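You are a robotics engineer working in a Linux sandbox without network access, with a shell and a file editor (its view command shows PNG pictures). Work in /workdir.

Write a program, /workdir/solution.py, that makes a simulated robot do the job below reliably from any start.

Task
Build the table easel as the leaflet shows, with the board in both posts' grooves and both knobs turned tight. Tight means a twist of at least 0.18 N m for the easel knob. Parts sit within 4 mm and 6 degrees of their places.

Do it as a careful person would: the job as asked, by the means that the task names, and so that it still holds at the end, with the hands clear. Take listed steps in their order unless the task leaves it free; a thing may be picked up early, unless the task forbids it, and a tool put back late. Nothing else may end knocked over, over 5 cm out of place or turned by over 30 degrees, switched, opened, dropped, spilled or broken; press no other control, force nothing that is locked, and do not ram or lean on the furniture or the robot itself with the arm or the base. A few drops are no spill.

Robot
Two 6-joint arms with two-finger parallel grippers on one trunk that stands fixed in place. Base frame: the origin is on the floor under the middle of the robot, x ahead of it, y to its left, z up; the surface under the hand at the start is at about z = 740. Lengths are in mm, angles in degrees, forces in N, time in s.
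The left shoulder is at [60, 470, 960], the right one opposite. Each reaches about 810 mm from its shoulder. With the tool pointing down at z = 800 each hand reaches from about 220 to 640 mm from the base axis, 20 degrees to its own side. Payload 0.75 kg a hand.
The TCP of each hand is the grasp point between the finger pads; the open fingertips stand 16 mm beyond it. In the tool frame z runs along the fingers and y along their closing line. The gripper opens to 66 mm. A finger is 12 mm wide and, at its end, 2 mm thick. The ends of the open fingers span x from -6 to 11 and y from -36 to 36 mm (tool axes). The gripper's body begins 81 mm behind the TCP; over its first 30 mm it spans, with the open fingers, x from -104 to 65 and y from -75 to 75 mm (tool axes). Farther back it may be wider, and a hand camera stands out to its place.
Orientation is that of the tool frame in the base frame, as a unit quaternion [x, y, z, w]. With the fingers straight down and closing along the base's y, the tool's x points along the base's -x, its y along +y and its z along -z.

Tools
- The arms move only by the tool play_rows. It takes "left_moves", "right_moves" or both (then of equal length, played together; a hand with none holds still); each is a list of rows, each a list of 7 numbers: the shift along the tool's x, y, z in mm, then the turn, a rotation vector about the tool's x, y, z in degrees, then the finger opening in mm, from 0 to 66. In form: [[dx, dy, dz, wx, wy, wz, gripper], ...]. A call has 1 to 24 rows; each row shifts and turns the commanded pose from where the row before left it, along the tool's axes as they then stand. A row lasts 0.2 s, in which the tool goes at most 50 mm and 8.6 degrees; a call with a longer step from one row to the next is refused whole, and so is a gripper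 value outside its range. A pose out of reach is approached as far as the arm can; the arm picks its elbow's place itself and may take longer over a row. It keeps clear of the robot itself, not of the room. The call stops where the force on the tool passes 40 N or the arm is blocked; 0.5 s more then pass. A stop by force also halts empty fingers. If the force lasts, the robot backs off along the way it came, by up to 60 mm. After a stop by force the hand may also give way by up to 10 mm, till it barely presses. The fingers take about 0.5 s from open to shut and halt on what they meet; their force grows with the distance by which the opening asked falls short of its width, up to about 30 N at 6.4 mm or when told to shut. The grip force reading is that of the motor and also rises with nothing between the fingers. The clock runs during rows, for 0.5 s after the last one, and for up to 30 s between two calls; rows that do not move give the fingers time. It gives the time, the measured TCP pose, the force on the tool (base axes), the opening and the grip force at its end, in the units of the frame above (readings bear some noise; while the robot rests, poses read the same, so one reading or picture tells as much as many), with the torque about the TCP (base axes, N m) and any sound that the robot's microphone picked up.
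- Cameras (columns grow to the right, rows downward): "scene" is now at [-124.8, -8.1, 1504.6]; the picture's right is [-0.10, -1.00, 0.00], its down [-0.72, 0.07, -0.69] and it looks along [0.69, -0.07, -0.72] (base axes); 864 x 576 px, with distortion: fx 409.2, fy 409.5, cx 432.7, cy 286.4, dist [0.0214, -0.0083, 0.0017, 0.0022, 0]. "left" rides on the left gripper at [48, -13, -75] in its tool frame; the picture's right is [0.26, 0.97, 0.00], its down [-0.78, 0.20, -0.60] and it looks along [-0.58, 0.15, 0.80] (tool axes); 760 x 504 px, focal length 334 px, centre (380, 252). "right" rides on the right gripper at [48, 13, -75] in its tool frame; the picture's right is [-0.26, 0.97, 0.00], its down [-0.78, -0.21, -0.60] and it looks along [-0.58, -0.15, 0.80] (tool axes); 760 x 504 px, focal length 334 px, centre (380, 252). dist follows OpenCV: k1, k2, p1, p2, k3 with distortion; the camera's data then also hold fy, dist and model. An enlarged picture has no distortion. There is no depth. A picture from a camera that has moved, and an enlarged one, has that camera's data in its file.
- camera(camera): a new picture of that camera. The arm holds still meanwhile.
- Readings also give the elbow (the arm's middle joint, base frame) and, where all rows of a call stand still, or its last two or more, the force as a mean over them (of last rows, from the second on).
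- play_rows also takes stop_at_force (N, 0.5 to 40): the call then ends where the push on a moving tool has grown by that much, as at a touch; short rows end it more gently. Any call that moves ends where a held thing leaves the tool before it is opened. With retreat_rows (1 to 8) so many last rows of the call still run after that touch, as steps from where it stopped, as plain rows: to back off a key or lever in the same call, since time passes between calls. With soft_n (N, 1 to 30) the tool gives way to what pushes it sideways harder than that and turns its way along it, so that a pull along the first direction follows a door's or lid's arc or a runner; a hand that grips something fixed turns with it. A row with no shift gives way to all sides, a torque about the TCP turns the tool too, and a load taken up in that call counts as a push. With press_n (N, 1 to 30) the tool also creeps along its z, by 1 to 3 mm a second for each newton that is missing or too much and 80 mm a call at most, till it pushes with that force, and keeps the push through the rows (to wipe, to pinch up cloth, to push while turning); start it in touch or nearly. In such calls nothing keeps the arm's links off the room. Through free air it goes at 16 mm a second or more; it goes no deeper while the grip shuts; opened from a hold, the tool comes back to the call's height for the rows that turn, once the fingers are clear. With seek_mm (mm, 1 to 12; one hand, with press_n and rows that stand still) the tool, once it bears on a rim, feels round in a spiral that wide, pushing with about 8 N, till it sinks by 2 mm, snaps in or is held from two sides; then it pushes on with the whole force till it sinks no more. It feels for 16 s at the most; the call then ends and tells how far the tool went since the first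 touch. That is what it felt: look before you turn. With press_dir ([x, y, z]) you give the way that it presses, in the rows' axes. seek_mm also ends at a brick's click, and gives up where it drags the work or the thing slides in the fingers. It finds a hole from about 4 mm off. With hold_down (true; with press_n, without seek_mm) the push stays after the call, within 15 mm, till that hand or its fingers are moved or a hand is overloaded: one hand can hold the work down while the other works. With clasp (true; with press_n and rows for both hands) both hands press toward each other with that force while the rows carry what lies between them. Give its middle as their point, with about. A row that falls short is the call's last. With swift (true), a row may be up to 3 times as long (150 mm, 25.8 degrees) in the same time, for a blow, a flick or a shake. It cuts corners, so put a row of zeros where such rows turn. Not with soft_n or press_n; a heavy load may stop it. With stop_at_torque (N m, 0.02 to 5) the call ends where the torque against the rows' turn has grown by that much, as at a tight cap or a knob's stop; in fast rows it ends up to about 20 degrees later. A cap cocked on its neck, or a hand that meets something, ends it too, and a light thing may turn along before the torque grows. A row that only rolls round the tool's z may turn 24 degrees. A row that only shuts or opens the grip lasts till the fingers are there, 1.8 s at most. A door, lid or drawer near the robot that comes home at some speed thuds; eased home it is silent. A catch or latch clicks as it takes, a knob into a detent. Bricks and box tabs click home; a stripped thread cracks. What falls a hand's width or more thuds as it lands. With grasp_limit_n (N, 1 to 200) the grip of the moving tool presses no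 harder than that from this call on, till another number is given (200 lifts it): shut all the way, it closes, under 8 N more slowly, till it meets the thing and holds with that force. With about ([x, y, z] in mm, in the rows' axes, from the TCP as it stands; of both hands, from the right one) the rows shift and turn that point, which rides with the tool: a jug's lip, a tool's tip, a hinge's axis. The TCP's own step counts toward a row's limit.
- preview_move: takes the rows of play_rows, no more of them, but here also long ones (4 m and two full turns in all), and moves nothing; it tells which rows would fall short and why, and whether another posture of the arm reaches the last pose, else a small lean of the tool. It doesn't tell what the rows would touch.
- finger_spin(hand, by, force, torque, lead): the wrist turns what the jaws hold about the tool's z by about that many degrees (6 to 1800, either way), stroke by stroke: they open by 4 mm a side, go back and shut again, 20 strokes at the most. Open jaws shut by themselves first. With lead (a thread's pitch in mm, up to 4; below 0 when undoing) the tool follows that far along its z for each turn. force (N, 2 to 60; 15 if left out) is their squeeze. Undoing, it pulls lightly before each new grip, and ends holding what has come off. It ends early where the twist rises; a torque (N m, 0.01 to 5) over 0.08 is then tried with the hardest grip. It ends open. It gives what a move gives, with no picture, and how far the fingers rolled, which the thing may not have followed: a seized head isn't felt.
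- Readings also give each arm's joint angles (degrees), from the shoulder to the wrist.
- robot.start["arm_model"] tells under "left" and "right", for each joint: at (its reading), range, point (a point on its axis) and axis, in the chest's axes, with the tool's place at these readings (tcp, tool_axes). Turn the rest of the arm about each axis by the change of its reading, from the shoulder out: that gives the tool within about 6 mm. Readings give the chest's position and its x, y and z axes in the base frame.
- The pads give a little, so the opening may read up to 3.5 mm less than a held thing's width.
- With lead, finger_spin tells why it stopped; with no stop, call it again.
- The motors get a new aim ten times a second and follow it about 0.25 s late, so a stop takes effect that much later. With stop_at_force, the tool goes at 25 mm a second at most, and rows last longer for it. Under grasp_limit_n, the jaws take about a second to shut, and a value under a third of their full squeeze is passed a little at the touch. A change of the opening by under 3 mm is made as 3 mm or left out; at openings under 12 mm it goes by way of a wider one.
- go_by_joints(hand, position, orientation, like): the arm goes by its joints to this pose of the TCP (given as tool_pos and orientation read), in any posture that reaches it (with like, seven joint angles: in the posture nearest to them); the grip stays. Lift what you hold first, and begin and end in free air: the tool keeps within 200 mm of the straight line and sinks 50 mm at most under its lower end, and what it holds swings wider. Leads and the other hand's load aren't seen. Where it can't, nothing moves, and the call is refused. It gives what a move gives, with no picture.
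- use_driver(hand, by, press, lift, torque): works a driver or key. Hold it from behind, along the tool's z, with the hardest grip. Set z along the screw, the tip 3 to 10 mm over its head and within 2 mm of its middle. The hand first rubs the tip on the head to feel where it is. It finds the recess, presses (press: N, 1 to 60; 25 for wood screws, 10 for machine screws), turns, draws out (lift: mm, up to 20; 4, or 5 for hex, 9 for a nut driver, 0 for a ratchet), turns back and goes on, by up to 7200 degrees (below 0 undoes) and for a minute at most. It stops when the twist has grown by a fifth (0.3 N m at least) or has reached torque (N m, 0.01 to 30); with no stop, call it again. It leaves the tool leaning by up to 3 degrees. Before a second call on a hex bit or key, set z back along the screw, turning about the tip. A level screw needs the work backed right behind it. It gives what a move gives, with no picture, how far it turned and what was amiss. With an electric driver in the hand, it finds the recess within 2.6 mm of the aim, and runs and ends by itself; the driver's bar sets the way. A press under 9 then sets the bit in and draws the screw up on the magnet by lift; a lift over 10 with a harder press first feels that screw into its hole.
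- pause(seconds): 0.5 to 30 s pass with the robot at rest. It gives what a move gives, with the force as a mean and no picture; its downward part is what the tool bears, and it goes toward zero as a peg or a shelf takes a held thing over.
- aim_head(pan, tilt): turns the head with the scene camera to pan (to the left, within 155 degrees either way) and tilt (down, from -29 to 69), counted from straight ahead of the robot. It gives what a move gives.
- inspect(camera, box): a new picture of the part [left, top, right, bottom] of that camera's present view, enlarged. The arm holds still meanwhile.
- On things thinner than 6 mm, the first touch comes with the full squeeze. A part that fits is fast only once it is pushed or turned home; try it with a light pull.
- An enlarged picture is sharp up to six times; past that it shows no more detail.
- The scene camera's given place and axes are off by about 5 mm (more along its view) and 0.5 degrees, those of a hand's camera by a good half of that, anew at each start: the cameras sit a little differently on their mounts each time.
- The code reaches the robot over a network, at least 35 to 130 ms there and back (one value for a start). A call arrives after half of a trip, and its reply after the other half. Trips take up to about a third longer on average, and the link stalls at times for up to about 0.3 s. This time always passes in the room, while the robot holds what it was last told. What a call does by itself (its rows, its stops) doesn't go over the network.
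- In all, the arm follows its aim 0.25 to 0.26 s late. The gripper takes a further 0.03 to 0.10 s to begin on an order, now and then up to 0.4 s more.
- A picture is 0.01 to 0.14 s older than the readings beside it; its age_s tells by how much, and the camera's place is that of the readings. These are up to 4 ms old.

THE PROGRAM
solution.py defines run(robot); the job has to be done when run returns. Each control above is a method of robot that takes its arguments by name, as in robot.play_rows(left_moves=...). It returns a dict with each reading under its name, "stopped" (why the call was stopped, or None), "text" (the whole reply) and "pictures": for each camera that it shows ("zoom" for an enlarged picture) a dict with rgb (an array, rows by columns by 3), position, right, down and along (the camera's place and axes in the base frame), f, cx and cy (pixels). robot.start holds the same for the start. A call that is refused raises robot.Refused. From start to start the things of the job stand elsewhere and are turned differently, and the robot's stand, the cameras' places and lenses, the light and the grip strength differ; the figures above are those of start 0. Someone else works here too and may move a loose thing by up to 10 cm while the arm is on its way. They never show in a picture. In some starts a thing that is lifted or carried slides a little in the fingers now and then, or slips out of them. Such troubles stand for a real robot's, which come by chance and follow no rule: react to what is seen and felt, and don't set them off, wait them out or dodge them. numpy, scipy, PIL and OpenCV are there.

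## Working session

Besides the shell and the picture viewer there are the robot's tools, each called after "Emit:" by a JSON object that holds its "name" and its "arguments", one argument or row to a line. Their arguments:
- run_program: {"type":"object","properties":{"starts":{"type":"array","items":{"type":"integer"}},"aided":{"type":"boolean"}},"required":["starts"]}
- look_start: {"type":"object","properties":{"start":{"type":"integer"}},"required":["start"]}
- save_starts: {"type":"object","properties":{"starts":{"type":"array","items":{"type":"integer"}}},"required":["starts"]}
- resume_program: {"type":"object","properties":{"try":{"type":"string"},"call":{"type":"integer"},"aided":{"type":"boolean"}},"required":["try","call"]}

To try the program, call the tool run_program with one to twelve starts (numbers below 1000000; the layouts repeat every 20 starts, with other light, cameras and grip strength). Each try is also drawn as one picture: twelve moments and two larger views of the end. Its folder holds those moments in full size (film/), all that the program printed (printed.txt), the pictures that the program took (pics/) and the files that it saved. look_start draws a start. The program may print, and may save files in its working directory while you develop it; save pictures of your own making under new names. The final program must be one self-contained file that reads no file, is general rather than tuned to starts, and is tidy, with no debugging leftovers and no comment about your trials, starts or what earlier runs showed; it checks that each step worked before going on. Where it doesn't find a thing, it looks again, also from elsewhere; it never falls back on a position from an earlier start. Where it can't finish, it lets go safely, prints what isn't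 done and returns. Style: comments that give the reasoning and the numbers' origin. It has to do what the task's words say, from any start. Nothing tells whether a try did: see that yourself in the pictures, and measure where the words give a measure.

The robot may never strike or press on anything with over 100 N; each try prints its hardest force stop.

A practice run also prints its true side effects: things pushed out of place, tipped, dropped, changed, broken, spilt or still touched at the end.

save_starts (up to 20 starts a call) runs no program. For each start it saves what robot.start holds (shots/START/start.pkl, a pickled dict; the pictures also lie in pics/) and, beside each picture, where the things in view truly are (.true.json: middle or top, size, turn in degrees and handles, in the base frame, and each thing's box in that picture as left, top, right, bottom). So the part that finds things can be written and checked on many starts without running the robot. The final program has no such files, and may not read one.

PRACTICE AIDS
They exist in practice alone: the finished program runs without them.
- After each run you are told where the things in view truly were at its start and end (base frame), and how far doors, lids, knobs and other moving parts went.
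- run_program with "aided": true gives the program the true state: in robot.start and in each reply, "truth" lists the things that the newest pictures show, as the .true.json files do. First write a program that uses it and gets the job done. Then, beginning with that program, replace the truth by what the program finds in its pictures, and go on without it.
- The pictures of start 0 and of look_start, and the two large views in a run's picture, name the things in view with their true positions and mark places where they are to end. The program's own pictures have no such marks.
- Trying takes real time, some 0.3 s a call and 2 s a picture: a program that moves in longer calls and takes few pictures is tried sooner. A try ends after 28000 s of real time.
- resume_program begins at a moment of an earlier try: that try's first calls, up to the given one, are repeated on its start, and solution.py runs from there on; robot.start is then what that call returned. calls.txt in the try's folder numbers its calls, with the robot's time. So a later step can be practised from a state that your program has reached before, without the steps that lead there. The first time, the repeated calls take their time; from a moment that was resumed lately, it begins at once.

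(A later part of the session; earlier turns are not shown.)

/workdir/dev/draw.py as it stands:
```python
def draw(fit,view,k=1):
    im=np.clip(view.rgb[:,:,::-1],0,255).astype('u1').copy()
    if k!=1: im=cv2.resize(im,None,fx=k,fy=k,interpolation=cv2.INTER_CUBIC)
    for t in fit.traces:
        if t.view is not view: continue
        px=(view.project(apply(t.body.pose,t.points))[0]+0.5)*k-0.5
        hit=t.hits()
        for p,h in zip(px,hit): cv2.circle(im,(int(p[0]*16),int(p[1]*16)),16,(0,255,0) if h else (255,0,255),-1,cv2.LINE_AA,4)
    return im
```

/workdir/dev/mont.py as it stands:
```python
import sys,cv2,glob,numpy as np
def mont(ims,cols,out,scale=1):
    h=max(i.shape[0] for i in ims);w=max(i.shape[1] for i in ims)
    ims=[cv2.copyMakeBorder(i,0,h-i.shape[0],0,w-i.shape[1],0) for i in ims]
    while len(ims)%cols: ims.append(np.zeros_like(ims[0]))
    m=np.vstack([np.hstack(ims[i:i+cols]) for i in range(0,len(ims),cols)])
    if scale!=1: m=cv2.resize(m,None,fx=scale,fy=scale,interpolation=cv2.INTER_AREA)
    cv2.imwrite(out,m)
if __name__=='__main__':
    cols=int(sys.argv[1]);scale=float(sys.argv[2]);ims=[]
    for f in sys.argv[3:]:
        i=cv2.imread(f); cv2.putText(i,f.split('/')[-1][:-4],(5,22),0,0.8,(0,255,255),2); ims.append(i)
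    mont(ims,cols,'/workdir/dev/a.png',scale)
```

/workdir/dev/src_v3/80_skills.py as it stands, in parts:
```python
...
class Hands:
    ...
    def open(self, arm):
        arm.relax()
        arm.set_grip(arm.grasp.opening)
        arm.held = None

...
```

```bash
cd /workdir; cat src/40_kinematics.py src/50_arm.py
```

```text
# ---------------------------------------------------------------------------
# The arms' kinematics. Link lengths and ranges are those of robot.start["arm_model"].
# Joints: waist, shoulder, elbow, forearm roll, wrist pitch, wrist roll. The left arm's
# readings mirror the right one's; here both are counted as the right arm's.
# ---------------------------------------------------------------------------

SIDE = dict(left=1, right=-1)
UPPER_ARM = np.array([59.55, 0, 300])
FOREARM, WRIST_TO_TCP = 300.0, 199.8
JOINT_LOW = np.array([-175, -104, 2, -175, -105, -175])
JOINT_HIGH = np.array([175, 70, 178, 175, 126, 175])
JOINT_AXES = np.array([Z, Y, Y, X, Y, X])
FLANGE = frame(X, -Z, (WRIST_TO_TCP, 0, 0))


def shoulder(side):
    return np.array([60.0, 470.0 * side, 960.0])


def links(side, q):
    """The frames just after each joint, and the tool's."""
    steps = (shift(*shoulder(side)), np.eye(4), shift(*UPPER_ARM) @ turn(Y, -90), np.eye(4), shift(FOREARM), np.eye(4))
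    frames, t = [], np.eye(4)
    for step, axis, angle in zip(steps, JOINT_AXES, q):
        t = t @ step @ turn(axis, angle)
        frames.append(t)
    return frames + [t @ FLANGE]


def forward(side, q):
    return links(side, q)[-1]


def jacobian(side, q):
    """The tool's shift and turn, in the room's axes, for a degree of each joint."""
    frames = np.array(links(side, q))
    axes = np.einsum("jab,jb->ja", frames[:6, :3, :3], JOINT_AXES)
    return np.c_[np.radians(np.cross(axes, frames[6, :3, 3] - frames[:6, :3, 3])), axes].T


def postures(side, tool, margin=0.0):
    """The joint angles, elbow up, that give this pose and keep `margin` degrees from the stops."""
    wrist = apply(tool, [0, 0, -WRIST_TO_TCP]) - shoulder(side)
    out, span, upper = np.hypot(*wrist[:2]), np.linalg.norm(wrist), np.linalg.norm(UPPER_ARM)
    if not 60 < span < upper + FOREARM - 1e-3:
        return []
    rise = np.degrees(np.arctan2(wrist[2], out) + np.arccos((upper ** 2 + span ** 2 - FOREARM ** 2) / (2 * upper * span)))
    bend = np.degrees(np.arccos((span ** 2 - upper ** 2 - FOREARM ** 2) / (2 * upper * FOREARM)))
    crank = np.degrees(np.arctan2(UPPER_ARM[0], UPPER_ARM[2]))
    arm = [heading(wrist), 90 - rise - crank, bend + crank]
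    r = (turn(Z, arm[0]) @ turn(Y, arm[1] + arm[2] - 90))[:3, :3].T @ tool[:3, :3] @ FLANGE[:3, :3].T
    found = []
    for s in (1, -1):
        q = np.r_[arm, np.degrees([np.arctan2(s * r[1, 0], -s * r[2, 0]), s * np.arccos(np.clip(r[0, 0], -1, 1)),
                                   np.arctan2(s * r[0, 1], s * r[0, 2])])]
        if np.all((q > JOINT_LOW + margin) & (q < JOINT_HIGH - margin)):
            found.append(q)
    return found



# ---------------------------------------------------------------------------
# An arm: where it truly is, and how to bring it somewhere in spite of sag and friction.
# ---------------------------------------------------------------------------

class Trouble(Exception):
    """A step went wrong; the hands can be freed and the step tried anew."""


class Arm:
    """`q` holds the joint readings, `tool` is the body at the tool's true pose.

    The two differ by `errors`: six joint offsets, the shift and turn of the shoulder, a shift of the TCP,
    and a leftover that holds only near the present posture. Each look improves them (a Kalman filter)."""
    # The readings are said to be some mm and 2 to 6 degrees off; nearly all of that sits in the wrist.
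    SPREAD = np.r_[0.8, 0.8, 0.8, 3, 3, 3, 6, 6, 4, 0.4, 0.4, 0.5, 1, 1, 1, 0.7, 0.7, 0.7, 0.18, 0.18, 0.18]
    # Link masses (kg) at their centres, for arms of this build: (joint before the link, mass, centre).
    MASSES = ((1, 0.8, (30, 0, 200)), (2, 0.32, (110, 0, 0)), (3, 0.4, (270, 0, 0)), (4, 0.12, (30, 0, 0)),
              (5, 0.65, (110, 0, 15)))
    SOFTNESS = np.array([0.7, 0.14, 0.15, 0.7, 0.45, 0])     # degrees that a joint gives for each N m
    FRICTION = np.array([0.26, 0.72, 0.48, 0.16, 0.1, 0.3])  # degrees by which a moving joint trails its aim
    SCATTER = np.array([0.04, 0.05, 0.05, 0.2, 0.15, 0.25])  # degrees by which it misses even so
    LEARNING = np.array([0.4, 0.4, 0.35, 0.12, 0.12, 0.12])  # the wrist's misses are mostly chance

    def __init__(self, robot, hand):
        self.robot, self.hand, self.side = robot, hand, SIDE[hand]
        self.mirror = np.array([-self.side, 1, 1, -self.side, 1, -self.side])
        self.errors, self.covariance = np.zeros(len(self.SPREAD)), np.diag(self.SPREAD ** 2)
        self.trails = np.array([-self.FRICTION, self.FRICTION])      # going down and going up
        self.tool = Body("tool", palm_shape(self.side))
        self.camera = Body("camera", parent=self.tool)
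        self.fingers = [Body("finger", finger_shape(s), parent=self.tool) for s in (-1, 1)]
        self.limbs = [Body("upper arm", UPPER_ARM_SHAPE), Body("forearm", FOREARM_SHAPE)]
        self.bodies = [self.tool, *self.fingers, *self.limbs]
        self.q = self.aim = None
        self.held = self.grasp = self.origin = self.lifted = None     # a part, how and from where it was taken
        self.read(robot.start)
        self.grip = self.opening

    # -- where it is

    def read(self, reply):
        self.opening = reply[self.hand + "_grip_width"]
        for finger, s in zip(self.fingers, (-1, 1)):
            finger.local = shift(0, s * self.opening / 2, 0)
        # Joints and pose are both rounded; together they give the joints more finely.
        joints = np.array(reply[self.hand + "_joint angles"])[[0, 1, 3, 4, 5, 6]] * self.mirror
        reading = pose(Rotation.from_quat(reply[self.hand + "_orientation"]).as_matrix(), reply[self.hand + "_tool_pos"])
        system = np.r_[jacobian(self.side, joints), 0.7 * np.eye(6)]
        miss = np.r_[difference(reading, forward(self.side, joints)), np.zeros(6)]
        q = joints + np.linalg.lstsq(system, miss, rcond=None)[0]
        if self.q is not None:
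            kept = np.ones(len(self.SPREAD))
            kept[-6:] = np.exp(-np.abs(q - self.q).max() / 40)       # the leftover fades over some 40 degrees
            self.errors = self.errors * kept
            self.covariance = self.covariance * np.outer(kept, kept) + np.diag((1 - kept ** 2) * self.SPREAD ** 2)
        self.q = q
        self.update_bodies()

    def update_bodies(self):
        self.tool.local = self.model(self.q)
        for limb, where in zip(self.limbs, self.limb_poses(self.q)):
            limb.local = where

    def model(self, q, errors=None):
        e = self.errors if errors is None else errors
        tool = twist(e[6:12], shoulder(self.side)) @ forward(self.side, q + e[:6]) @ shift(*e[12:15])
        return twist(e[15:], tool[:3, 3]) @ tool

    def limb_poses(self, q):
        frames = links(self.side, q + self.errors[:6])
        return frames[1], frames[3]

    def postures(self, tool, margin=0.0):
        """The joint readings at which the tool truly has this pose."""
        e = self.errors
        plain = inverse(twist(e[6:12], shoulder(self.side))) @ twist(-e[15:], tool[:3, 3]) @ tool @ shift(*-e[12:15])
        found = [q - e[:6] for q in postures(self.side, plain)]
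        return [q for q in found if np.all((q > JOINT_LOW + margin) & (q < JOINT_HIGH - margin))]

    def posture(self, tool, near, margin=0.0):
        """The same, in the posture that `near` has, or None."""
        q = min(self.postures(tool, margin), key=lambda q: np.abs(q - near).sum(), default=None)
        return q if q is not None and np.abs(q - near).max() < 70 else None

    def before_look(self):
        self.covariance[-6:, -6:] += 0.06 * np.diag(self.SPREAD[-6:] ** 2)
        self.gradient = np.array([difference(self.model(self.q, self.errors + step), self.tool.local) / 0.01
                                  for step in 0.01 * np.eye(len(self.errors))]).T
        self.tool.doubt = self.gradient @ self.covariance @ self.gradient.T

    def learn(self, fit):
        gain = self.covariance @ self.gradient.T @ np.linalg.inv(self.tool.doubt)
        self.errors = self.errors + gain @ fit.moved(self.tool)
        self.covariance = self.covariance - gain @ (self.tool.doubt - fit.doubt(self.tool)) @ gain.T
        self.errors[15:] += difference(self.tool.local, self.model(self.q))      # what the linear step missed
        self.update_bodies()

    # -- how it moves

    def sag(self, q):
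        frames = links(self.side, q)
        torque = np.zeros(6)
        for j, (f, axis) in enumerate(zip(frames, JOINT_AXES)):
            for k, mass, centre in self.MASSES:
                if k >= j:
                    torque[j] += np.cross(apply(frames[k], centre) - f[:3, 3], -9.81e-3 * mass * Z) @ f[:3, :3] @ axis
        return self.SOFTNESS * torque

    def aim_for(self, q, going=0.0):
        """The aim that brings the joints to q as they go this way, or that keeps them there."""
        share = np.clip(going / 0.06, -0.5, 0.5) + 0.5
        return q - self.sag(q) + share * self.trails[1] + (1 - share) * self.trails[0]

    def speeds(self, q, point):
        """The shift of a point of the tool for a degree of each joint."""
        speeds = jacobian(self.side, q + self.errors[:6])
        return speeds[:3] + np.cross(np.radians(speeds[3:].T), self.model(q)[:3, :3] @ point).T

    def lead(self, q, force, point=PINCH):
        """How far the aims must lie beyond q for a point of the tool to push with this force."""
        return self.SOFTNESS * np.degrees(force @ self.speeds(q, point)) / 1000

    def aims_along(self, path):
        """Each joint's aim leads it by its friction."""
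        going = np.diff(path, axis=0)
        return [self.aim_for(q, way) for q, way in zip(path, [going[0], *going])]

    def jump(self, q, halvings=3):
        """Goes by the joints. The robot refuses wide swings, so those are made in halves."""
        aim = self.aim_for(q, q - self.q)
        tool = forward(self.side, aim)
        try:
            reply = self.robot.go_by_joints(hand=self.hand, position=tool[:3, 3].tolist(),
                                            orientation=Rotation.from_matrix(tool[:3, :3]).as_quat().tolist(),
                                            like=np.insert(q * self.mirror, 2, 0).tolist())
        except self.robot.Refused as refusal:
            if not halvings:
                raise Trouble(f"the {self.hand} arm can't go there: {refusal}")
            self.jump((self.q + q) / 2, halvings - 1)
            return self.jump(q, halvings - 1)
        self.aim = aim
        self.take(reply)

    def take(self, reply):
        self.read(reply)
        if reply["stopped"]:
            self.aim = None
            raise Trouble(f"the {self.hand} arm was stopped: {reply['stopped']}")

    def rows(self, aims):
        """Rows are steps from the commanded pose, which is unknown after a stop till a jump sets it anew."""
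        if self.aim is None:
            self.jump(self.q)
        tools = [forward(self.side, aim) for aim in (self.aim, *aims)]
        self.aim = aims[-1]
        steps = [inverse(a) @ b for a, b in zip(tools, tools[1:])]
        return [[*step[:3, 3].tolist(), *rotvec(step).tolist(), float(self.grip)] for step in steps]

    def play(self, aims):
        rows = self.rows(aims)
        for start in range(0, len(rows), 24):
            try:
                self.take(self.robot.play_rows(**{self.hand + "_moves": rows[start:start + 24]}))
            except self.robot.Refused as refusal:
                self.aim = None
                raise Trouble(f"the {self.hand} arm can't move so: {refusal}")

    def trace(self, tools, near, margin=1.0):
        """The postures, one following from the other, for a run of poses; None if one is out of reach."""
        path = [near]
        for tool in tools:
            path.append(self.posture(tool, path[-1], margin))
            if path[-1] is None:
                return None
        return path[1:]

    def move(self, *tools, point=(0, 0, 0), pace=6.0, free=True):
        """Takes the tool's `point` in straight lines through its places in `tools`, by `pace` mm a row.
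        At the end the aims fall back, so that the joints rest unstrained and don't creep."""
        steps = [self.tool.pose]
        for tool in tools:
            distance, angle = gap(tool, steps[-1], point)
            count = int(max(distance / pace, 3 * angle / pace)) + 1
            steps += [blend(steps[-1], tool, k / count, point) for k in range(1, count + 1)]
        path = self.trace(steps, self.q)
        if path is None:
            raise Trouble(f"the {self.hand} arm doesn't reach along its way")
        aims = self.aims_along(path)
        self.play(aims[len(path) == 2:] + [aims[-1]] * 2 + [self.aim_for(path[-1])] * 2)
        if free:
            self.learn_friction(path[-1], path[-1] - path[-2])

    def learn_friction(self, wanted, going):
        """Only a move in free air tells how large the friction is."""
        miss = np.clip(wanted - self.q, -0.5, 0.5) * self.LEARNING * (np.abs(going) > 0.03)
        self.trails += miss * np.where([going < 0, going > 0], 1.0, 0.3)
        half = np.clip((self.trails[1] - self.trails[0]) / 2, 0.5 * self.FRICTION, 1.8 * self.FRICTION)
        self.trails = self.trails.mean(0) + np.array([-half, half])

    def nudge(self, tool, points, free=True):
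        """A move of a few mm that brings the tool's `points` to their places in `tool`. Each joint that moves
        adds its own scatter, so only those are used that do more good than harm; the others keep their aims."""
        here, speeds = self.tool.pose, jacobian(self.side, self.q + self.errors[:6])
        weights = np.array([1, 1, 0.5]) / np.sqrt(len(points))      # height matters less; a degree counts as 0.7 mm
        system = np.vstack([(speeds[:3].T + np.cross(np.radians(speeds[3:].T), here[:3, :3] @ p)).T * weights[:, None]
                            for p in points] + [0.7 * speeds[3:]])
        miss = np.r_[((apply(tool, points) - apply(here, points)) * weights).ravel(), 0.7 * difference(tool, here)[3:]]
        choices = []
        for used in np.array(list(itertools.product((0, 1), repeat=6)))[1:]:
            step = np.linalg.lstsq(system * used, miss, rcond=None)[0] * used
            choices.append((np.sum((system @ step - miss) ** 2) + np.sum((system * used * self.SCATTER) ** 2), step))
        step = min(choices, key=lambda choice: choice[0])[1]
        path = np.linspace(self.q, self.q + step, int(np.linalg.norm(miss) / 1.5) + 2)
        aims = self.aims_along(path)[len(path) == 2:]
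        aims += [aims[-1]] * 2 + [self.aim_for(path[-1])] * 2
        self.play([aim if self.aim is None else np.where(step == 0, self.aim, aim) for aim in aims])
        note("      nudge", step, "miss", self.q - path[-1])
        if free:
            self.learn_friction(path[-1], step)

    def settle(self, tool, points, tolerance, tries):
        for _ in range(tries):
            miss = (apply(tool, points) - apply(self.tool.pose, points)) * (1, 1, 0.5)
            if np.linalg.norm(miss, axis=1).max() < tolerance and gap(tool, self.tool.pose)[1] < 1.2:
                return
            self.nudge(tool, points)

    def press(self, point, forces, shake):
        """Pushes straight down at a point of the tool, row by row with these forces. Aiming lower instead would
        push sideways too, as the joints differ in softness. Waist and wrist shake the point by `shake` mm."""
        speeds = self.speeds(self.q, point)
        going = np.zeros(6)
        going[1:3] = np.linalg.lstsq(speeds[:, 1:3], -Z, rcond=None)[0]
        swing = (self.FRICTION + np.minimum(shake / np.linalg.norm(speeds, axis=0), shake)) * (1, 0, 0, 1, 1, 1) * (shake > 0)
        periods = np.array([7, 1, 1, 9, 11, 5])
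        aims = [self.aim_for(self.q, going) + self.lead(self.q, -force * Z, point) + swing * np.sin(2 * np.pi * k / periods)
                for k, force in enumerate(forces)]
        self.play(aims + [self.aim_for(self.q, going) + self.lead(self.q, -forces[-1] * Z, point)] * 2)

    def roll(self, angle, push=0.0):
        """Turns the last joint alone while the hand pushes down with `push` N. Gives the twist in N m that
        the joint's motor then holds, its own friction included."""
        if self.aim is None:
            self.jump(self.q)
        start = self.aim_for(self.q) + self.lead(self.q, -push * Z)
        start[5] = self.aim[5]
        count = int(abs(angle) / 18) + 1
        rows = self.rows([start]) + [[0, 0, 0, 0, 0, angle / count, float(self.grip)]] * count
        self.aim = start + (0, 0, 0, 0, 0, angle)
        reply = self.robot.play_rows(**{self.hand + "_moves": rows})
        self.take(reply)
        return -np.dot(reply[self.hand + "_moment"], forward(self.side, self.q)[:3, 2])

    def relax(self):
        """Takes the strain out of the joints where they stand."""
        rest = self.aim_for(self.q)
        self.play(np.linspace(rest if self.aim is None else self.aim, rest, 5)[1:])

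    def set_grip(self, opening, force=200):
        self.grip = opening
        still = [0, 0, 0, 0, 0, 0, float(opening)]
        self.take(self.robot.play_rows(**{self.hand + "_moves": [still] * 3}, grasp_limit_n=force))
```

View /workdir/dev/b.png

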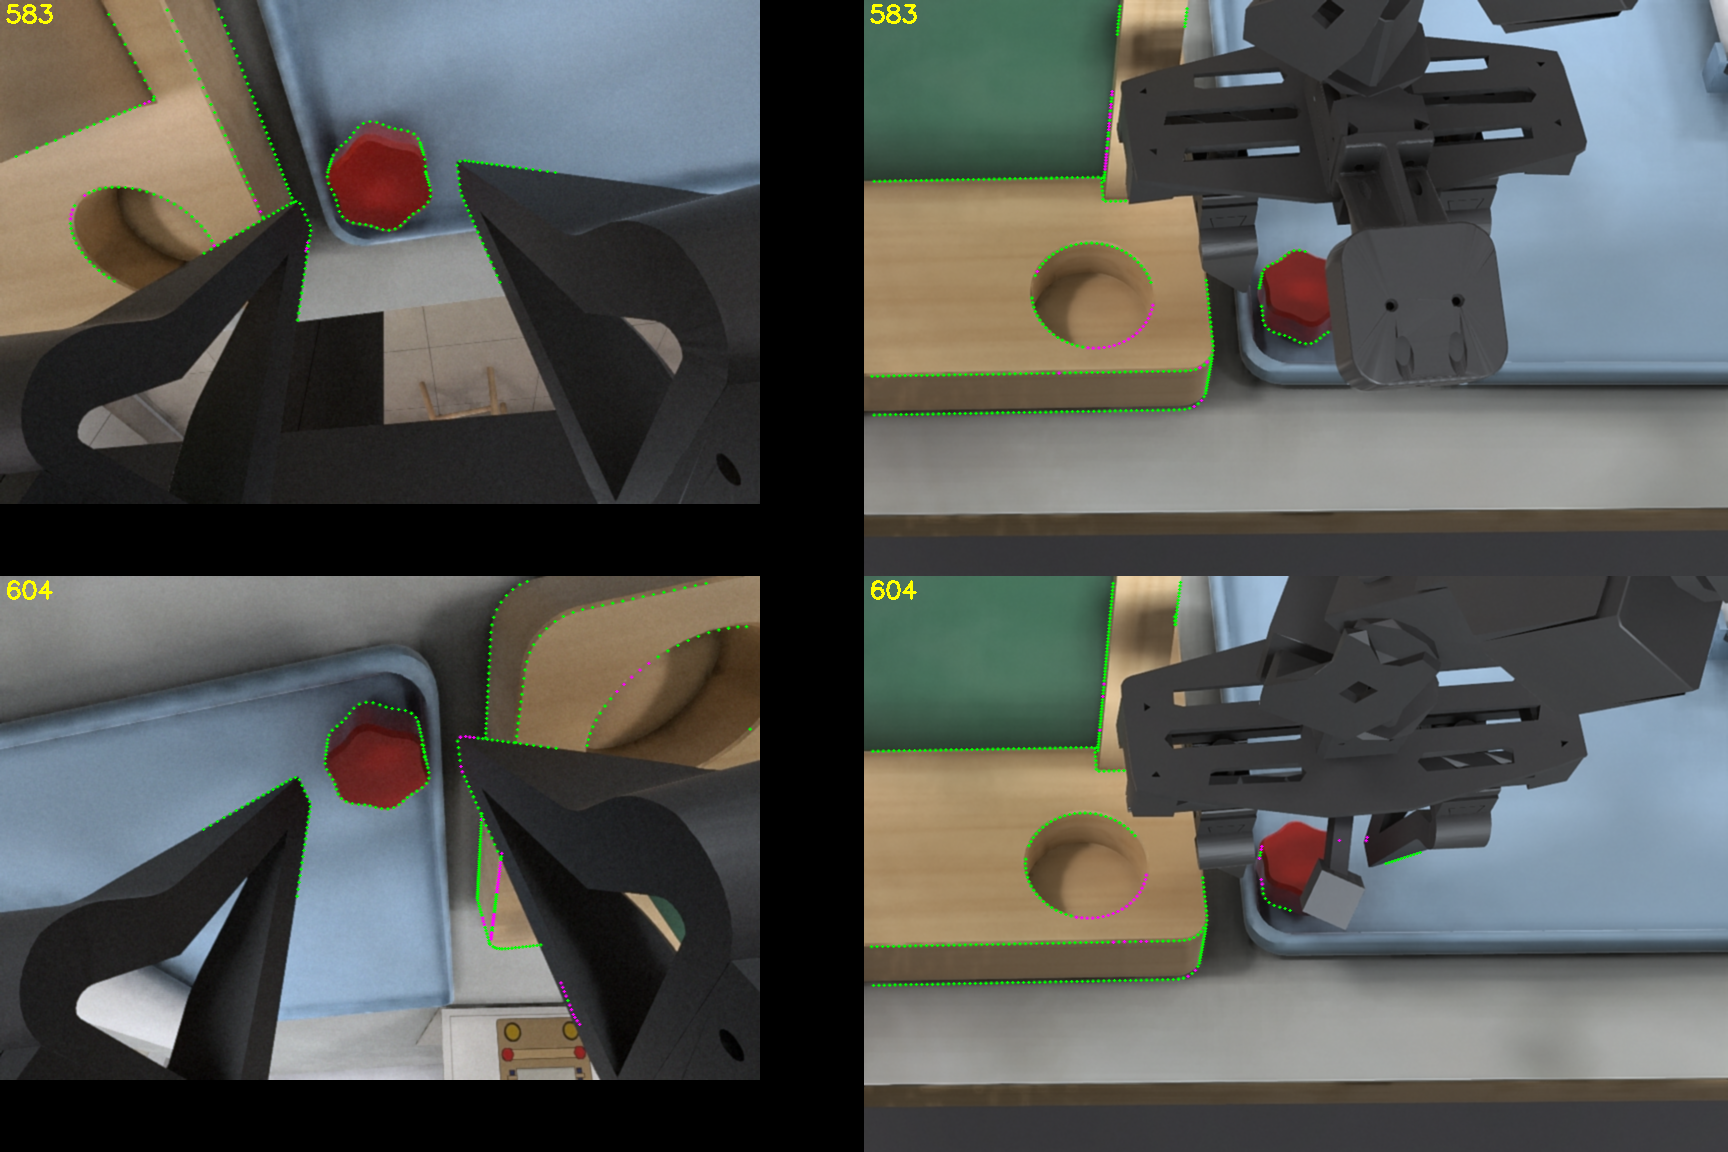

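View /workdir/dev/a.png

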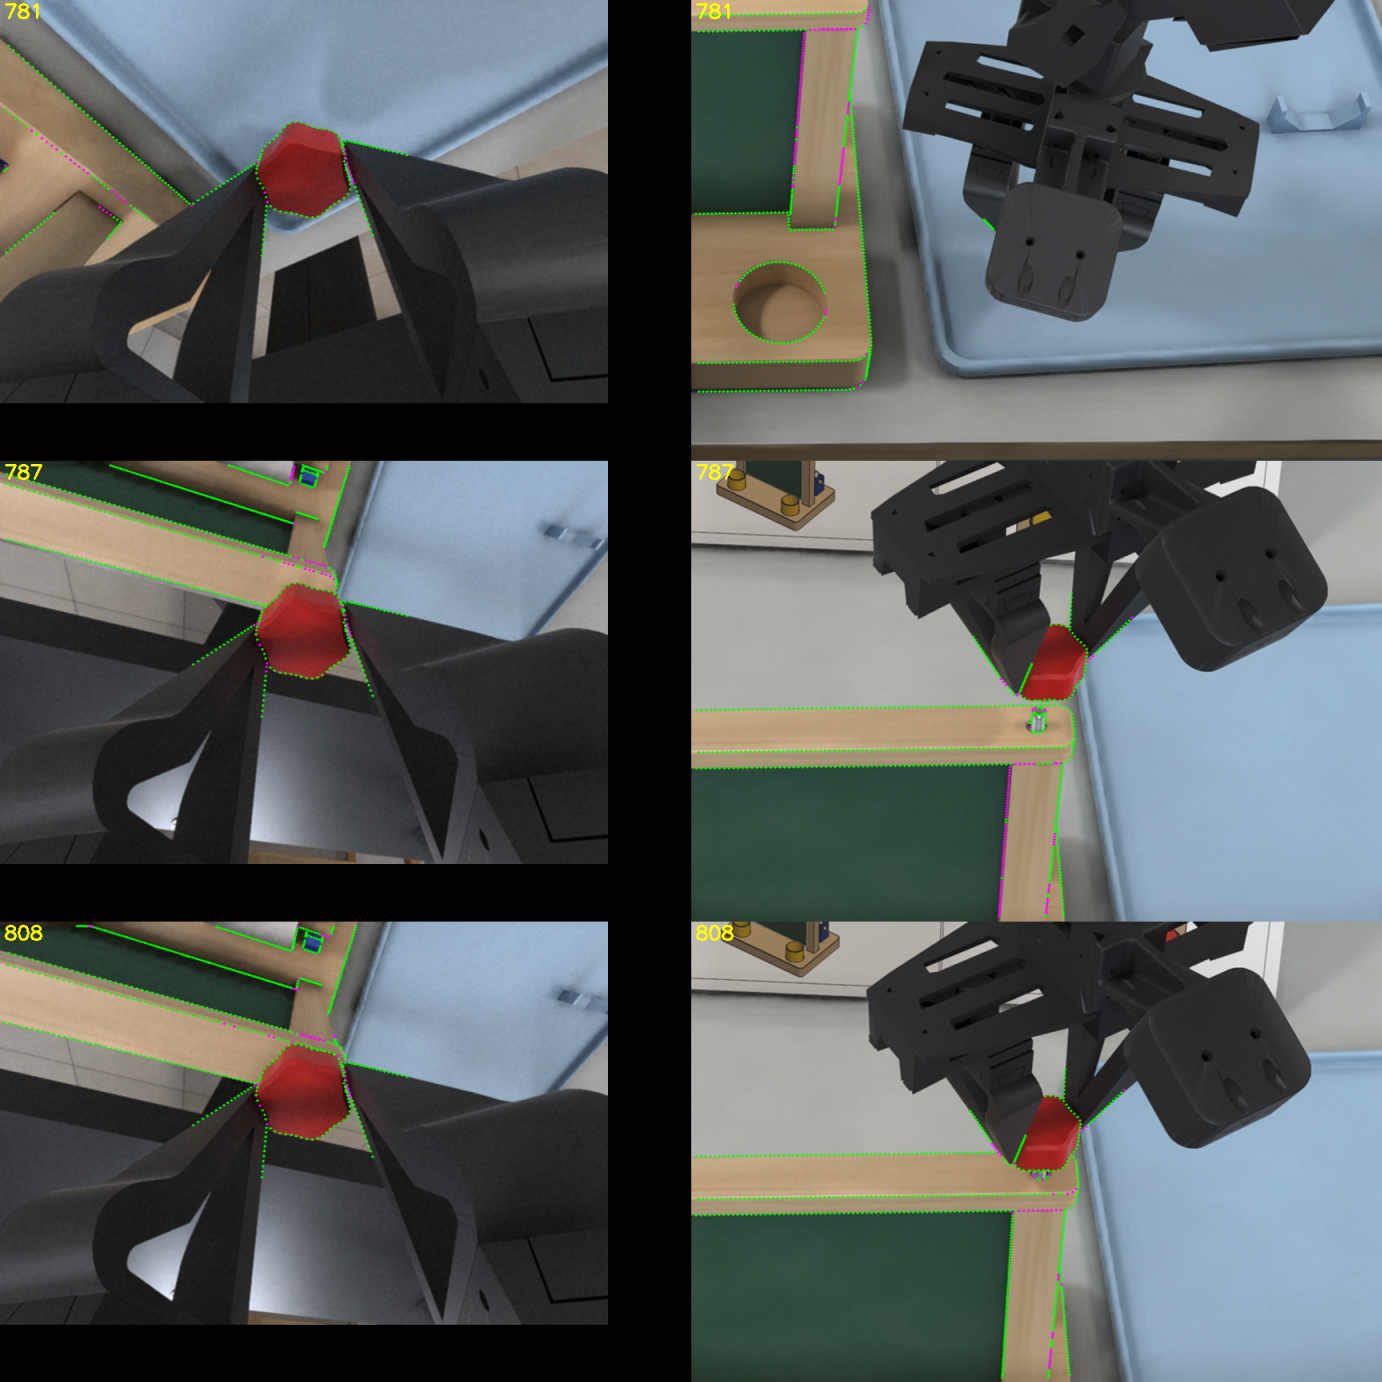

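```bash
cd /workdir; grep -n -A14 "PLAN right knob" runs/023_start99/notes.txt | cut -c1-220 | sed -n 20,70p
```

```text
428-[620]       fit   | [-0.13 -0.06  0.42 -0.02  0.3   0.25] | 0.92 0.94
429-[623]       fit   | [-0.15 -0.1  -0.05 -0.06  0.1   0.14] | 0.89 0.91
430-[625]       nudge [ 0.22 -0.14  0.23  0.    0.    0.  ] miss [ 0.04 -0.16  0.21  0.29 -0.1  -0.16]
431-[625] at grasp [-1.18 -0.18  0.34  0.12  0.06  0.11]
432-[626] closed 37.8 33
433-[626] TROUBLE advance the fingers didn't close on the knob 
434-[634]       fit  roll 0.25 post 0.63 post 0.61 | | 0.82
435-[635]    refind roll True [ 4.23 -5.42  1.25  0.    0.    1.56]  0.87
436-[635] CHECKPOINT
437:[635] PLAN right knob -> right knob 1.5 right [ 0.  0. 13.] [ 58.  21. 114. -10.  35.  64.] [  52.   33.   55.    6.   97. -156.]
438-[641]       fit  fork 0.18 | [-0.11 -0.29  0.29 -0.09  0.25  0.26] | 0.89 0.94
439-[644]       fit  fork 0.11 | [-0.2   0.06  0.18 -0.08  0.09  0.12] | 0.83 0.90
440-[645] at grasp [ 0.88 -0.88  0.12 -0.13 -0.21  0.02]
441-[646] closed 37.5 33
442-[646] TROUBLE advance the fingers didn't close on the knob 
443-[654]       fit  post 0.63 post 0.51 | | 0.90
444-[655]    refind post True [ 0.02  0.91  1.3   0.2   0.07 -0.67]  0.83
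445-[655] CHECKPOINT
446-[655] PLAN right cup -> right cup 5.4 left [ 0.  0. 38.] [  2.  21. 111.  -1.  67.   6.] [-72.  50.  57.  18.  68. 105.]
447-[660]       fit   | [-0.57 -0.09 -0.6   0.07  0.1   0.12] | 1.00 0.98
448-[663]       fit   | [-0.16 -0.11  0.24  0.06  0.01  0.11] | 1.00 0.99
449-[665]       nudge [-0.12  0.    0.24  0.    0.    0.  ] miss [ 0.07  0.03  0.01 -0.   -0.07 -0.03]
450-[665] at grasp [ 0.05  0.37 -0.09 -0.   -0.05  0.11]
451-[666] closed 43.5 44
```

```bash
cd /workdir; awk -F'[][]' '$2>=781 && $2<=850' runs/023_start86/notes.txt | grep -v " fit " | cut -c1-170 | head -80
```

```text
[781] lifted 32.0 [-0.23  0.09  1.07 -0.03 -0.23  0.04]
[787]    seen [ 0.45 -0.97 19.02] [ 0.56 -0.06  0.  ]
[790]    seen [ 1.47 -0.38 11.41] [ 0.26 -0.32  0.  ]
[791]       nudge [0.16 0.49 0.12 0.   0.   0.  ] miss [-0.01 -0.2   0.06  0.1   0.19 -0.07]
[792]       nudge [ 0.    0.3  -0.24  0.    0.    0.25] miss [-0.02  0.33 -0.4  -0.01 -0.01  0.  ]
[793]       nudge [ 0.   -0.33  0.42  0.    0.    0.  ] miss [ 0.01 -0.14  0.55  0.02 -0.66  0.06]
[794]       nudge [ 0.   -0.23  0.08  0.    0.    0.  ] miss [-0.01 -0.1   0.15  0.04  0.25 -0.08]
[795]       nudge [ 0.    0.24 -0.39  0.    0.    0.  ] miss [-0.01 -0.16 -0.04  0.08  0.73  0.08]
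[796]       nudge [-0.06  0.57 -0.65  0.    0.    0.  ] miss [-0.15 -0.14 -0.01 -0.05  0.   -0.05]
[796]    settled [ 1.27 -0.78  7.93]
[797]       nudge [ 0.17 -0.    1.33  0.   -1.42  0.  ] miss [-0.12  0.   -0.35  0.03 -0.03 -0.05]
[797]    pushed 0 [1.67 0.81 2.83]
[798]    pressed [2.01 1.14 2.73]
[800]    seen [2.01 0.88 2.54] [ 0.25 -0.12  0.  ]
[801]       nudge [0.13 0.49 0.4  0.   0.   0.  ] miss [-0.05 -0.44 -0.48  0.03  0.18 -0.02]
[801]    urged [1.17 1.03 2.53]
[802]    pressed [0.94 1.82 2.5 ]
[804]    seen [1.51 1.57 2.48] [0.39 0.07 0.  ]
[805]       nudge [0.04 0.44 0.47 0.   0.   0.  ] miss [-0.07 -0.58 -0.25 -0.12 -0.15 -0.01]
[805]    urged [1.88 0.87 2.51]
[806]    pressed [1.86 2.02 2.68]
[808]    seen [1.56 1.78 2.52] [ 0.7  -0.11  0.  ]
[811]    seen [ 0.46  1.21 10.5 ] [ 0.61 -0.    0.  ]
[814]    seen [-1.41  1.93  8.59] [ 0.18 -0.15  0.  ]
[815]       nudge [-0.26  0.12  0.19  0.    0.   -0.26] miss [ 0.15 -0.02  0.41  0.19  0.22  0.11]
[816]       nudge [-0.23  0.13 -0.61  0.    0.    0.  ] miss [ 0.06  0.06  0.01 -0.12  0.43 -0.01]
[817]       nudge [ 0.    0.19 -0.42  0.    0.    0.  ] miss [-0.   -0.14  0.22 -0.02 -0.44 -0.  ]
[818]       nudge [ 0.   -0.1   0.19  0.    0.    0.  ] miss [ 0.   -0.5   0.81  0.04 -0.13 -0.01]
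[819]       nudge [ 0.    0.43 -0.68  0.    0.    0.  ] miss [0.03 0.01 0.   0.02 0.54 0.03]
[820]       nudge [-0.06  0.29 -0.51  0.    0.    0.  ] miss [ 0.04  0.14 -0.18 -0.03 -0.31 -0.01]
[820]    settled [0.89 1.79 6.36]
[821]       nudge [ 0.   -0.5   1.85  0.   -1.47  0.  ] miss [ 0.02 -0.03 -0.28 -0.01 -0.05 -0.04]
[821]    pushed 1 [0.42 1.37 2.78]
[822]    pressed [0.05 1.9  2.76]
[824]    seen [0.79 1.73 2.5 ] [ 0.35 -0.02  0.  ]
[825]       nudge [0.   0.49 0.41 0.   0.   0.  ] miss [-0.03 -0.45 -0.47 -0.01  0.01 -0.02]
[825]    urged [1.19 1.73 2.49]
[826]    pressed [1.83 3.15 2.5 ]
[828]    seen [0.92 2.22 2.47] [ 0.62 -0.18  0.  ]
[829]       nudge [-0.06  0.41  0.52  0.    0.    0.  ] miss [ 0.05 -0.55 -0.29 -0.02  0.17 -0.  ]
[829]    urged [0.09 0.81 2.39]
[830]    pressed [-0.13  1.26  2.37]
[832]    seen [0.95 1.94 2.53] [0.5  0.04 0.  ]
[835]    seen [-0.54  1.33 11.69] [0.45 0.23 0.  ]
[838]    seen [-3.34  1.86  8.93] [0.09 0.21 0.  ]
[839]       nudge [-0.44  0.33 -0.09  0.    0.   -0.44] miss [ 0.04 -0.17  0.15 -0.08 -0.3  -0.09]
[840]       nudge [0.   0.   0.14 0.   0.   0.  ] miss [ 0.01 -0.05  0.47  0.04  0.08  0.07]
[841]       nudge [ 0.    0.1  -0.55  0.    0.    0.  ] miss [-0.01  0.    0.12 -0.18  0.12 -0.07]
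[842]       nudge [ 0.06  0.07 -0.23  0.    0.    0.  ] miss [ 0.05 -0.07 -0.09  0.08  0.36  0.11]
[843]       nudge [-0.09  0.27 -0.25  0.    0.    0.  ] miss [-0.09 -0.3   0.31 -0.01 -0.57  0.04]
[844]       nudge [0.09 0.   0.23 0.   0.   0.  ] miss [-0.1   0.01  0.18  0.1   0.23 -0.24]
[844]    settled [-0.54 -1.58  5.45]
[845]       nudge [ 0.05  0.    0.85  0.   -1.34  0.  ] miss [-0.04 -0.03 -0.26  0.01 -0.2   0.05]
[845]    pushed 2 [1.33 1.38 2.66]
[846]    pressed [1.53 2.07 2.55]
[848]    seen [0.97 1.13 2.51] [ 0.63 -0.12  0.  ]
[849]       nudge [0.   0.55 0.31 0.   0.   0.  ] miss [ 0.01 -0.6  -0.23  0.   -0.08  0.  ]
[849]    urged [0.87 1.14 2.51]
[850]    pressed [1.4  2.1  2.41]
```

```bash
cd /workdir; for d in runs/022_start* runs/023_start*; do python3 dev/brief.py $d | sed 's/<[0-9]* spun[^>]*> *//g' | grep -i knob | cut -c1-200; done | head -70
```

```text
Traceback (most recent call last):
  File "/workdir/dev/brief.py", line 5, in <module>
    for l in open(f'/workdir/runs/{d}/notes.txt'):
             ~~~~^^^^^^^^^^^^^^^^^^^^^^^^^^^^^^^^
FileNotFoundError: [Errno 2] No such file or directory: '/workdir/runs/runs/022_start60/notes.txt'
Traceback (most recent call last):
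  File "/workdir/dev/brief.py", line 5, in <module>
    for l in open(f'/workdir/runs/{d}/notes.txt'):
             ~~~~^^^^^^^^^^^^^^^^^^^^^^^^^^^^^^^^
FileNotFoundError: [Errno 2] No such file or directory: '/workdir/runs/runs/022_start62/notes.txt'
Traceback (most recent call last):
  File "/workdir/dev/brief.py", line 5, in <module>
    for l in open(f'/workdir/runs/{d}/notes.txt'):
             ~~~~^^^^^^^^^^^^^^^^^^^^^^^^^^^^^^^^
FileNotFoundError: [Errno 2] No such file or directory: '/workdir/runs/runs/022_start63/notes.txt'
Traceback (most recent call last):
  File "/workdir/dev/brief.py", line 5, in <module>
    for l in open(f'/workdir/runs/{d}/notes.txt'):
             ~~~~^^^^^^^^^^^^^^^^^^^^^^^^^^^^^^^^
FileNotFoundError: [Errno 2] No such file or directory: '/workdir/runs/runs/022_start64/notes.txt'
Traceback (most recent call last):
  File "/workdir/dev/brief.py", line 5, in <module>
    for l in open(f'/workdir/runs/{d}/notes.txt'):
             ~~~~^^^^^^^^^^^^^^^^^^^^^^^^^^^^^^^^
FileNotFoundError: [Errno 2] No such file or directory: '/workdir/runs/runs/022_start65/notes.txt'
Traceback (most recent call last):
  File "/workdir/dev/brief.py", line 5, in <module>
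    for l in open(f'/workdir/runs/{d}/notes.txt'):
             ~~~~^^^^^^^^^^^^^^^^^^^^^^^^^^^^^^^^
FileNotFoundError: [Errno 2] No such file or directory: '/workdir/runs/runs/022_start68/notes.txt'
Traceback (most recent call last):
  File "/workdir/dev/brief.py", line 5, in <module>
    for l in open(f'/workdir/runs/{d}/notes.txt'):
             ~~~~^^^^^^^^^^^^^^^^^^^^^^^^^^^^^^^^
FileNotFoundError: [Errno 2] No such file or directory: '/workdir/runs/runs/022_start69/notes.txt'
Traceback (most recent call last):
  File "/workdir/dev/brief.py", line 5, in <module>
    for l in open(f'/workdir/runs/{d}/notes.txt'):
             ~~~~^^^^^^^^^^^^^^^^^^^^^^^^^^^^^^^^
FileNotFoundError: [Errno 2] No such file or directory: '/workdir/runs/runs/022_start70/notes.txt'
Traceback (most recent call last):
  File "/workdir/dev/brief.py", line 5, in <module>
    for l in open(f'/workdir/runs/{d}/notes.txt'):
             ~~~~^^^^^^^^^^^^^^^^^^^^^^^^^^^^^^^^
FileNotFoundError: [Errno 2] No such file or directory: '/workdir/runs/runs/022_start71/notes.txt'
Traceback (most recent call last):
  File "/workdir/dev/brief.py", line 5, in <module>
    for l in open(f'/workdir/runs/{d}/notes.txt'):
             ~~~~^^^^^^^^^^^^^^^^^^^^^^^^^^^^^^^^
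FileNotFoundError: [Errno 2] No such file or directory: '/workdir/runs/runs/022_start73/notes.txt'
Traceback (most recent call last):
  File "/workdir/dev/brief.py", line 5, in <module>
    for l in open(f'/workdir/runs/{d}/notes.txt'):
             ~~~~^^^^^^^^^^^^^^^^^^^^^^^^^^^^^^^^
FileNotFoundError: [Errno 2] No such file or directory: '/workdir/runs/runs/022_start77/notes.txt'
Traceback (most recent call last):
  File "/workdir/dev/brief.py", line 5, in <module>
    for l in open(f'/workdir/runs/{d}/notes.txt'):
             ~~~~^^^^^^^^^^^^^^^^^^^^^^^^^^^^^^^^
FileNotFoundError: [Errno 2] No such file or directory: '/workdir/runs/runs/022_start78/notes.txt'
Traceback (most recent call last):
  File "/workdir/dev/brief.py", line 5, in <module>
    for l in open(f'/workdir/runs/{d}/notes.txt'):
             ~~~~^^^^^^^^^^^^^^^^^^^^^^^^^^^^^^^^
FileNotFoundError: [Errno 2] No such file or directory: '/workdir/runs/runs/023_start81/notes.txt'
Traceback (most recent call last):
  File "/workdir/dev/brief.py", line 5, in <module>
    for l in open(f'/workdir/runs/{d}/notes.txt'):
             ~~~~^^^^^^^^^^^^^^^^^^^^^^^^^^^^^^^^
FileNotFoundError: [Errno 2] No such file or directory: '/workdir/runs/runs/023_start86/notes.txt'
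Traceback (most recent call last):
  File "/workdir/dev/brief.py", line 5, in <module>
    for l in open(f'/workdir/runs/{d}/notes.txt'):
             ~~~~^^^^^^^^^^^^^^^^^^^^^^^^^^^^^^^^
FileNotFoundError: [Errno 2] No such file or directory: '/workdir/runs/runs/023_start92/notes.txt'
Traceback (most recent call last):
  File "/workdir/dev/brief.py", line 5, in <module>
    for l in open(f'/workdir/runs/{d}/notes.txt'):
             ~~~~^^^^^^^^^^^^^^^^^^^^^^^^^^^^^^^^
FileNotFoundError: [Errno 2] No such file or directory: '/workdir/runs/runs/023_start94/notes.txt'
Traceback (most recent call last):
  File "/workdir/dev/brief.py", line 5, in <module>
    for l in open(f'/workdir/runs/{d}/notes.txt'):
             ~~~~^^^^^^^^^^^^^^^^^^^^^^^^^^^^^^^^
FileNotFoundError: [Errno 2] No such file or directory: '/workdir/runs/runs/023_start95/notes.txt'
Traceback (most recent call last):
  File "/workdir/dev/brief.py", line 5, in <module>
    for l in open(f'/workdir/runs/{d}/notes.txt'):
             ~~~~^^^^^^^^^^^^^^^^^^^^^^^^^^^^^^^^
FileNotFoundError: [Errno 2] No such file or directory: '/workdir/runs/runs/023_start99/notes.txt'
```

```bash
cd /workdir; cat dev/lib.py; cat dev/brief.py; for d in runs/022_start* runs/023_start*; do echo -n "$(basename $d) "; awk '/PLAN/{t=$3" "$4} / pushed /{n[t]++} END{for(k in n) if(k~/knob|rail/) printf "%s:%d  ",k,n[k]; print ""}' $d/notes.txt; done
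```

```text
import glob, json, pickle, sys, os
import numpy as np, cv2
np.set_printoptions(precision=2,suppress=True,linewidth=200)
for _f in sorted(glob.glob('/workdir/src/[0-9]*.py')): exec(compile(open(_f).read(),_f,'exec'))
sys.path.insert(0,'/workdir/dev')
from mont import mont
def loadpic(p):
    c=json.load(open(p+'.json')); c['rgb']=cv2.imread(p+'.png')[:,:,::-1]; return c
exec(open('/workdir/dev/draw.py').read())
def truth_bodies(i,things=None):
    T=things or json.load(open(f'/workdir/shots/{i}/pics/000_scene.true.json'))['things']; out=[]
    ry=[t['yaw'] for t in T if t['name']=='paper roll'][0]
    for t in T:
        n=t['name'].split()[-1]
        if n not in SHAPES: continue
        sh=SHAPES[n]; mid=(sh.corners.min(0)+sh.corners.max(0))/2
        if n=='tray': t={**t,'yaw':t['yaw']+90,'centre':[*t['centre'][:2],748]}
        yaw=t['yaw']; R={'fork':turn(X,-90),'board':turn(X,-90),'roll':turn(Y,90),'post':turn(Y,90)@turn(Z,180)}.get(n,np.eye(4))
        if n=='post': yaw=ry
        out.append(Body(n,SHAPES[n],shift(*t['centre'])@turn(Z,yaw)@R@shift(*-mid)))
    return out
def rundir(n=None):
    return sorted(glob.glob('/workdir/runs/*'))[-1] if n is None else glob.glob('/workdir/runs/%03d_*'%int(n))[0]
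def readlog(d):
    f=open(glob.glob(d+'/**/log.pkl',recursive=True)[0],'rb'); L=[]
    while True:
        try: L.append(pickle.load(f))
        except EOFError: return L
def callpic(d,k): return loadpic(glob.glob(d+'/pics/%03d_*.png'%k)[0][:-4])
"""brief.py RUNDIR... : one line per transfer"""
import sys,re
for d in sys.argv[1:]:
    print('==',d); out=''
    for l in open(f'/workdir/runs/{d}/notes.txt'):
        m=re.match(r'\[(\d+)\]\s+(\S+)\s*(.*)',l)
        if not m: out+='\n'+l.rstrip()[:150] if ('Error' in l or 'Trouble' in l or ', in ' in l) else ''; continue
        n,k,rest=m.groups(); V=[[float(x) for x in g.split()] for g in re.findall(r'\[([-\d.\se+]+)\]',rest)]
        if k=='PLAN': out+='\n[%s] %s:'%(n,rest.split('[')[0].strip())
        elif k=='leaning': out+=' L'
        elif k=='settled': out+=' S'
        elif k in('pushed',): out+='%.0f'%max(V[0][2::3])
        elif k=='pressed': out+=' p%.0f'%max(V[0][2::3])
        elif k=='urged': out+=' u%.0f'%max(V[0][2::3])
        elif k=='relocate': out+=' {RELOC %s}'%rest[:60]
        elif k in('LEAN','shoved'): out+='\n  %s %s'%(k,rest)
        elif k=='slid': out+=' s%.0f'%max(V[0][2::3])
        elif k=='END': out+=' END %s %.0f°'%(np.round(V[0],1).tolist() if 0 else '%.1f/%.1f'%(max(abs(x) for i,x in enumerate(V[0]) if i%3!=2),max(V[0][2::3])),max(map(abs,V[1])))
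        elif k=='refind': out+=' {%s %s%s}'%(rest.split()[0],rest.split()[1][0],' free'*('free' in rest))
        elif k in('DROP','tipped','TROUBLE','STOPPED','SOUND','lost','found','TIGHT','spun'): out+=' <%s %s %s>'%(n,k,rest[:130])
        elif k=='base': out+='\n[%s] base %s'%(n,re.sub(r'(\.\d)\d+',r'\1',rest))
    print(out.strip())
022_start60 
022_start62 right knob:20  left knob:1  rail ->:1  
022_start63 right knob:1  left knob:8  rail ->:2  
022_start64 right knob:3  left knob:1  rail ->:1  
022_start65 right knob:15  left knob:1  rail ->:1  
022_start68 right knob:1  left knob:1  rail ->:1  
022_start69 right knob:8  left knob:2  rail ->:1  
022_start70 right knob:1  left knob:1  rail ->:1  
022_start71 right knob:1  left knob:1  rail ->:1  
022_start73 
022_start77 right knob:2  left knob:5  rail ->:1  
022_start78 
023_start81 
023_start86 right knob:5  left knob:1  rail ->:1  
023_start92 left knob:3  rail ->:1  
023_start94 
023_start95 left knob:13  
023_start99 left knob:1  rail ->:1  
```

```bash
cd /workdir; cat > dev/t40.py <<'E'
import re,glob,sys
import numpy as np
for d in sorted(glob.glob('/workdir/runs/02[23]_start*')):
    t=None; rows=[]
    for l in open(d+'/notes.txt'):
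        m=re.match(r'\[(\d+)\]\s+(\S+)\s*(.*)',l)
        if not m: continue
        n,k,rest=m.groups(); V=[[float(x) for x in g.split()] for g in re.findall(r'\[([-\d.\se+]+)\]',rest)]
        if k=='PLAN':
            t=rest.split('[')[0]; 
            if 'knob' in t.split('->')[-1]: print('\n',d[-11:],t,V[-1],end='')
        if t and 'knob' in t.split('->')[-1]:
            if k=='settled': print('\n    S(%.1f %.1f %.1f)'%tuple(V[0]),end='')
            if k=='pushed': print(' P(%.1f %.1f %.1f)'%tuple(V[0]),end=''); first=1
            if k=='seen' and V[0][2]<3.2 and first: print(' V(%.1f %.1f %.1f)'%tuple(V[0]),end=''); first=0
E
python3 dev/t40.py | awk '/023_start/{p=1} p' | cut -c1-120
```

```text
 023_start86 left knob -> left knob 4.6 right  [58.0, 43.0, 47.0, 26.0, 56.0, 142.0]
 023_start86 left knob -> left knob 4.7 right  [58.0, 43.0, 47.0, 26.0, 56.0, 143.0]
    S(-0.1 0.2 1.4) P(-0.7 -0.7 2.7) V(-0.8 -1.3 -0.3)
 023_start86 right knob -> right knob 0.1 right  [55.0, 28.0, 63.0, 3.0, 88.0, -94.0]
 023_start86 right knob -> right knob 0.2 right  [55.0, 28.0, 63.0, 3.0, 88.0, -94.0]
    S(1.3 -0.8 7.9) P(1.7 0.8 2.8) V(2.0 0.9 2.5)
    S(0.9 1.8 6.4) P(0.4 1.4 2.8) V(0.8 1.7 2.5)
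    S(-0.5 -1.6 5.5) P(1.3 1.4 2.7) V(1.0 1.1 2.5)
    S(0.6 0.1 6.2) P(1.7 0.9 2.5) V(1.6 1.6 2.5)
    S(-0.8 -0.0 7.3) P(-1.7 -0.8 -1.5) V(-0.6 -0.2 -1.6)
 023_start92 left knob -> left knob 4.8 right  [60.0, 42.0, 49.0, -0.0, 48.0, -3.0]
 023_start92 left knob -> left knob 6.1 right  [60.0, 42.0, 49.0, -0.0, 48.0, -3.0]
    S(0.4 0.5 9.9) P(1.1 1.2 3.9)
    S(0.4 -0.1 5.7) P(0.3 0.7 3.8)
    S(-0.2 -0.2 7.3) P(-0.4 -0.8 3.1) V(-0.2 -0.9 -0.4)
 023_start95 left knob -> left knob 3.9 right  [60.0, 39.0, 50.0, 13.0, 66.0, 148.0]
 023_start95 left knob -> left knob 4.3 right  [60.0, 40.0, 50.0, 13.0, 66.0, 150.0]
    S(0.2 -0.5 7.0) P(1.4 1.9 4.1)
    S(-0.4 -0.1 7.2) P(0.4 -0.3 4.2)
    S(-0.4 -0.1 6.7) P(0.7 1.1 5.2)
    S(1.5 2.2 11.2) P(-0.3 -0.1 4.4)
    S(-0.8 0.5 6.5) P(0.1 1.1 4.8)
    S(0.6 -0.5 6.7) P(0.9 0.9 4.9)
    S(-0.0 0.9 6.1) P(1.0 2.4 4.4)
    S(-0.4 -0.5 6.8) P(0.4 -1.3 4.9)
    S(1.5 1.9 9.9) P(1.4 -1.9 4.8)
    S(-0.2 1.1 8.2) P(-1.9 -0.8 4.8)
    S(-0.4 -0.8 4.1) P(-1.8 -1.9 4.1)
    S(0.3 -0.0 5.5) P(-1.0 -0.5 4.3)
    S(1.3 0.7 6.2) P(-0.4 -0.4 4.2) V(-1.6 -0.2 0.3)
 023_start99 left knob -> left knob 5.0 right  [65.0, 36.0, 59.0, -2.0, 41.0, 9.0]
 023_start99 left knob -> left knob 5.7 right  [65.0, 36.0, 59.0, -3.0, 41.0, 9.0]
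    S(0.4 -0.2 6.7) P(-1.1 -0.6 0.9) V(0.2 0.1 0.1)
 023_start99 right knob -> right knob 3.0 right  [54.0, 26.0, 67.0, 2.0, 83.0, -94.0]
 023_start99 right knob -> right knob 1.8 right  [50.0, 31.0, 60.0, 10.0, 92.0, -127.0]
 023_start99 right knob -> right knob 1.2 right  [57.0, 25.0, 69.0, -8.0, 82.0, 90.0]
 023_start99 right knob -> right knob 1.5 right  [52.0, 33.0, 55.0, 6.0, 97.0, -156.0]
```

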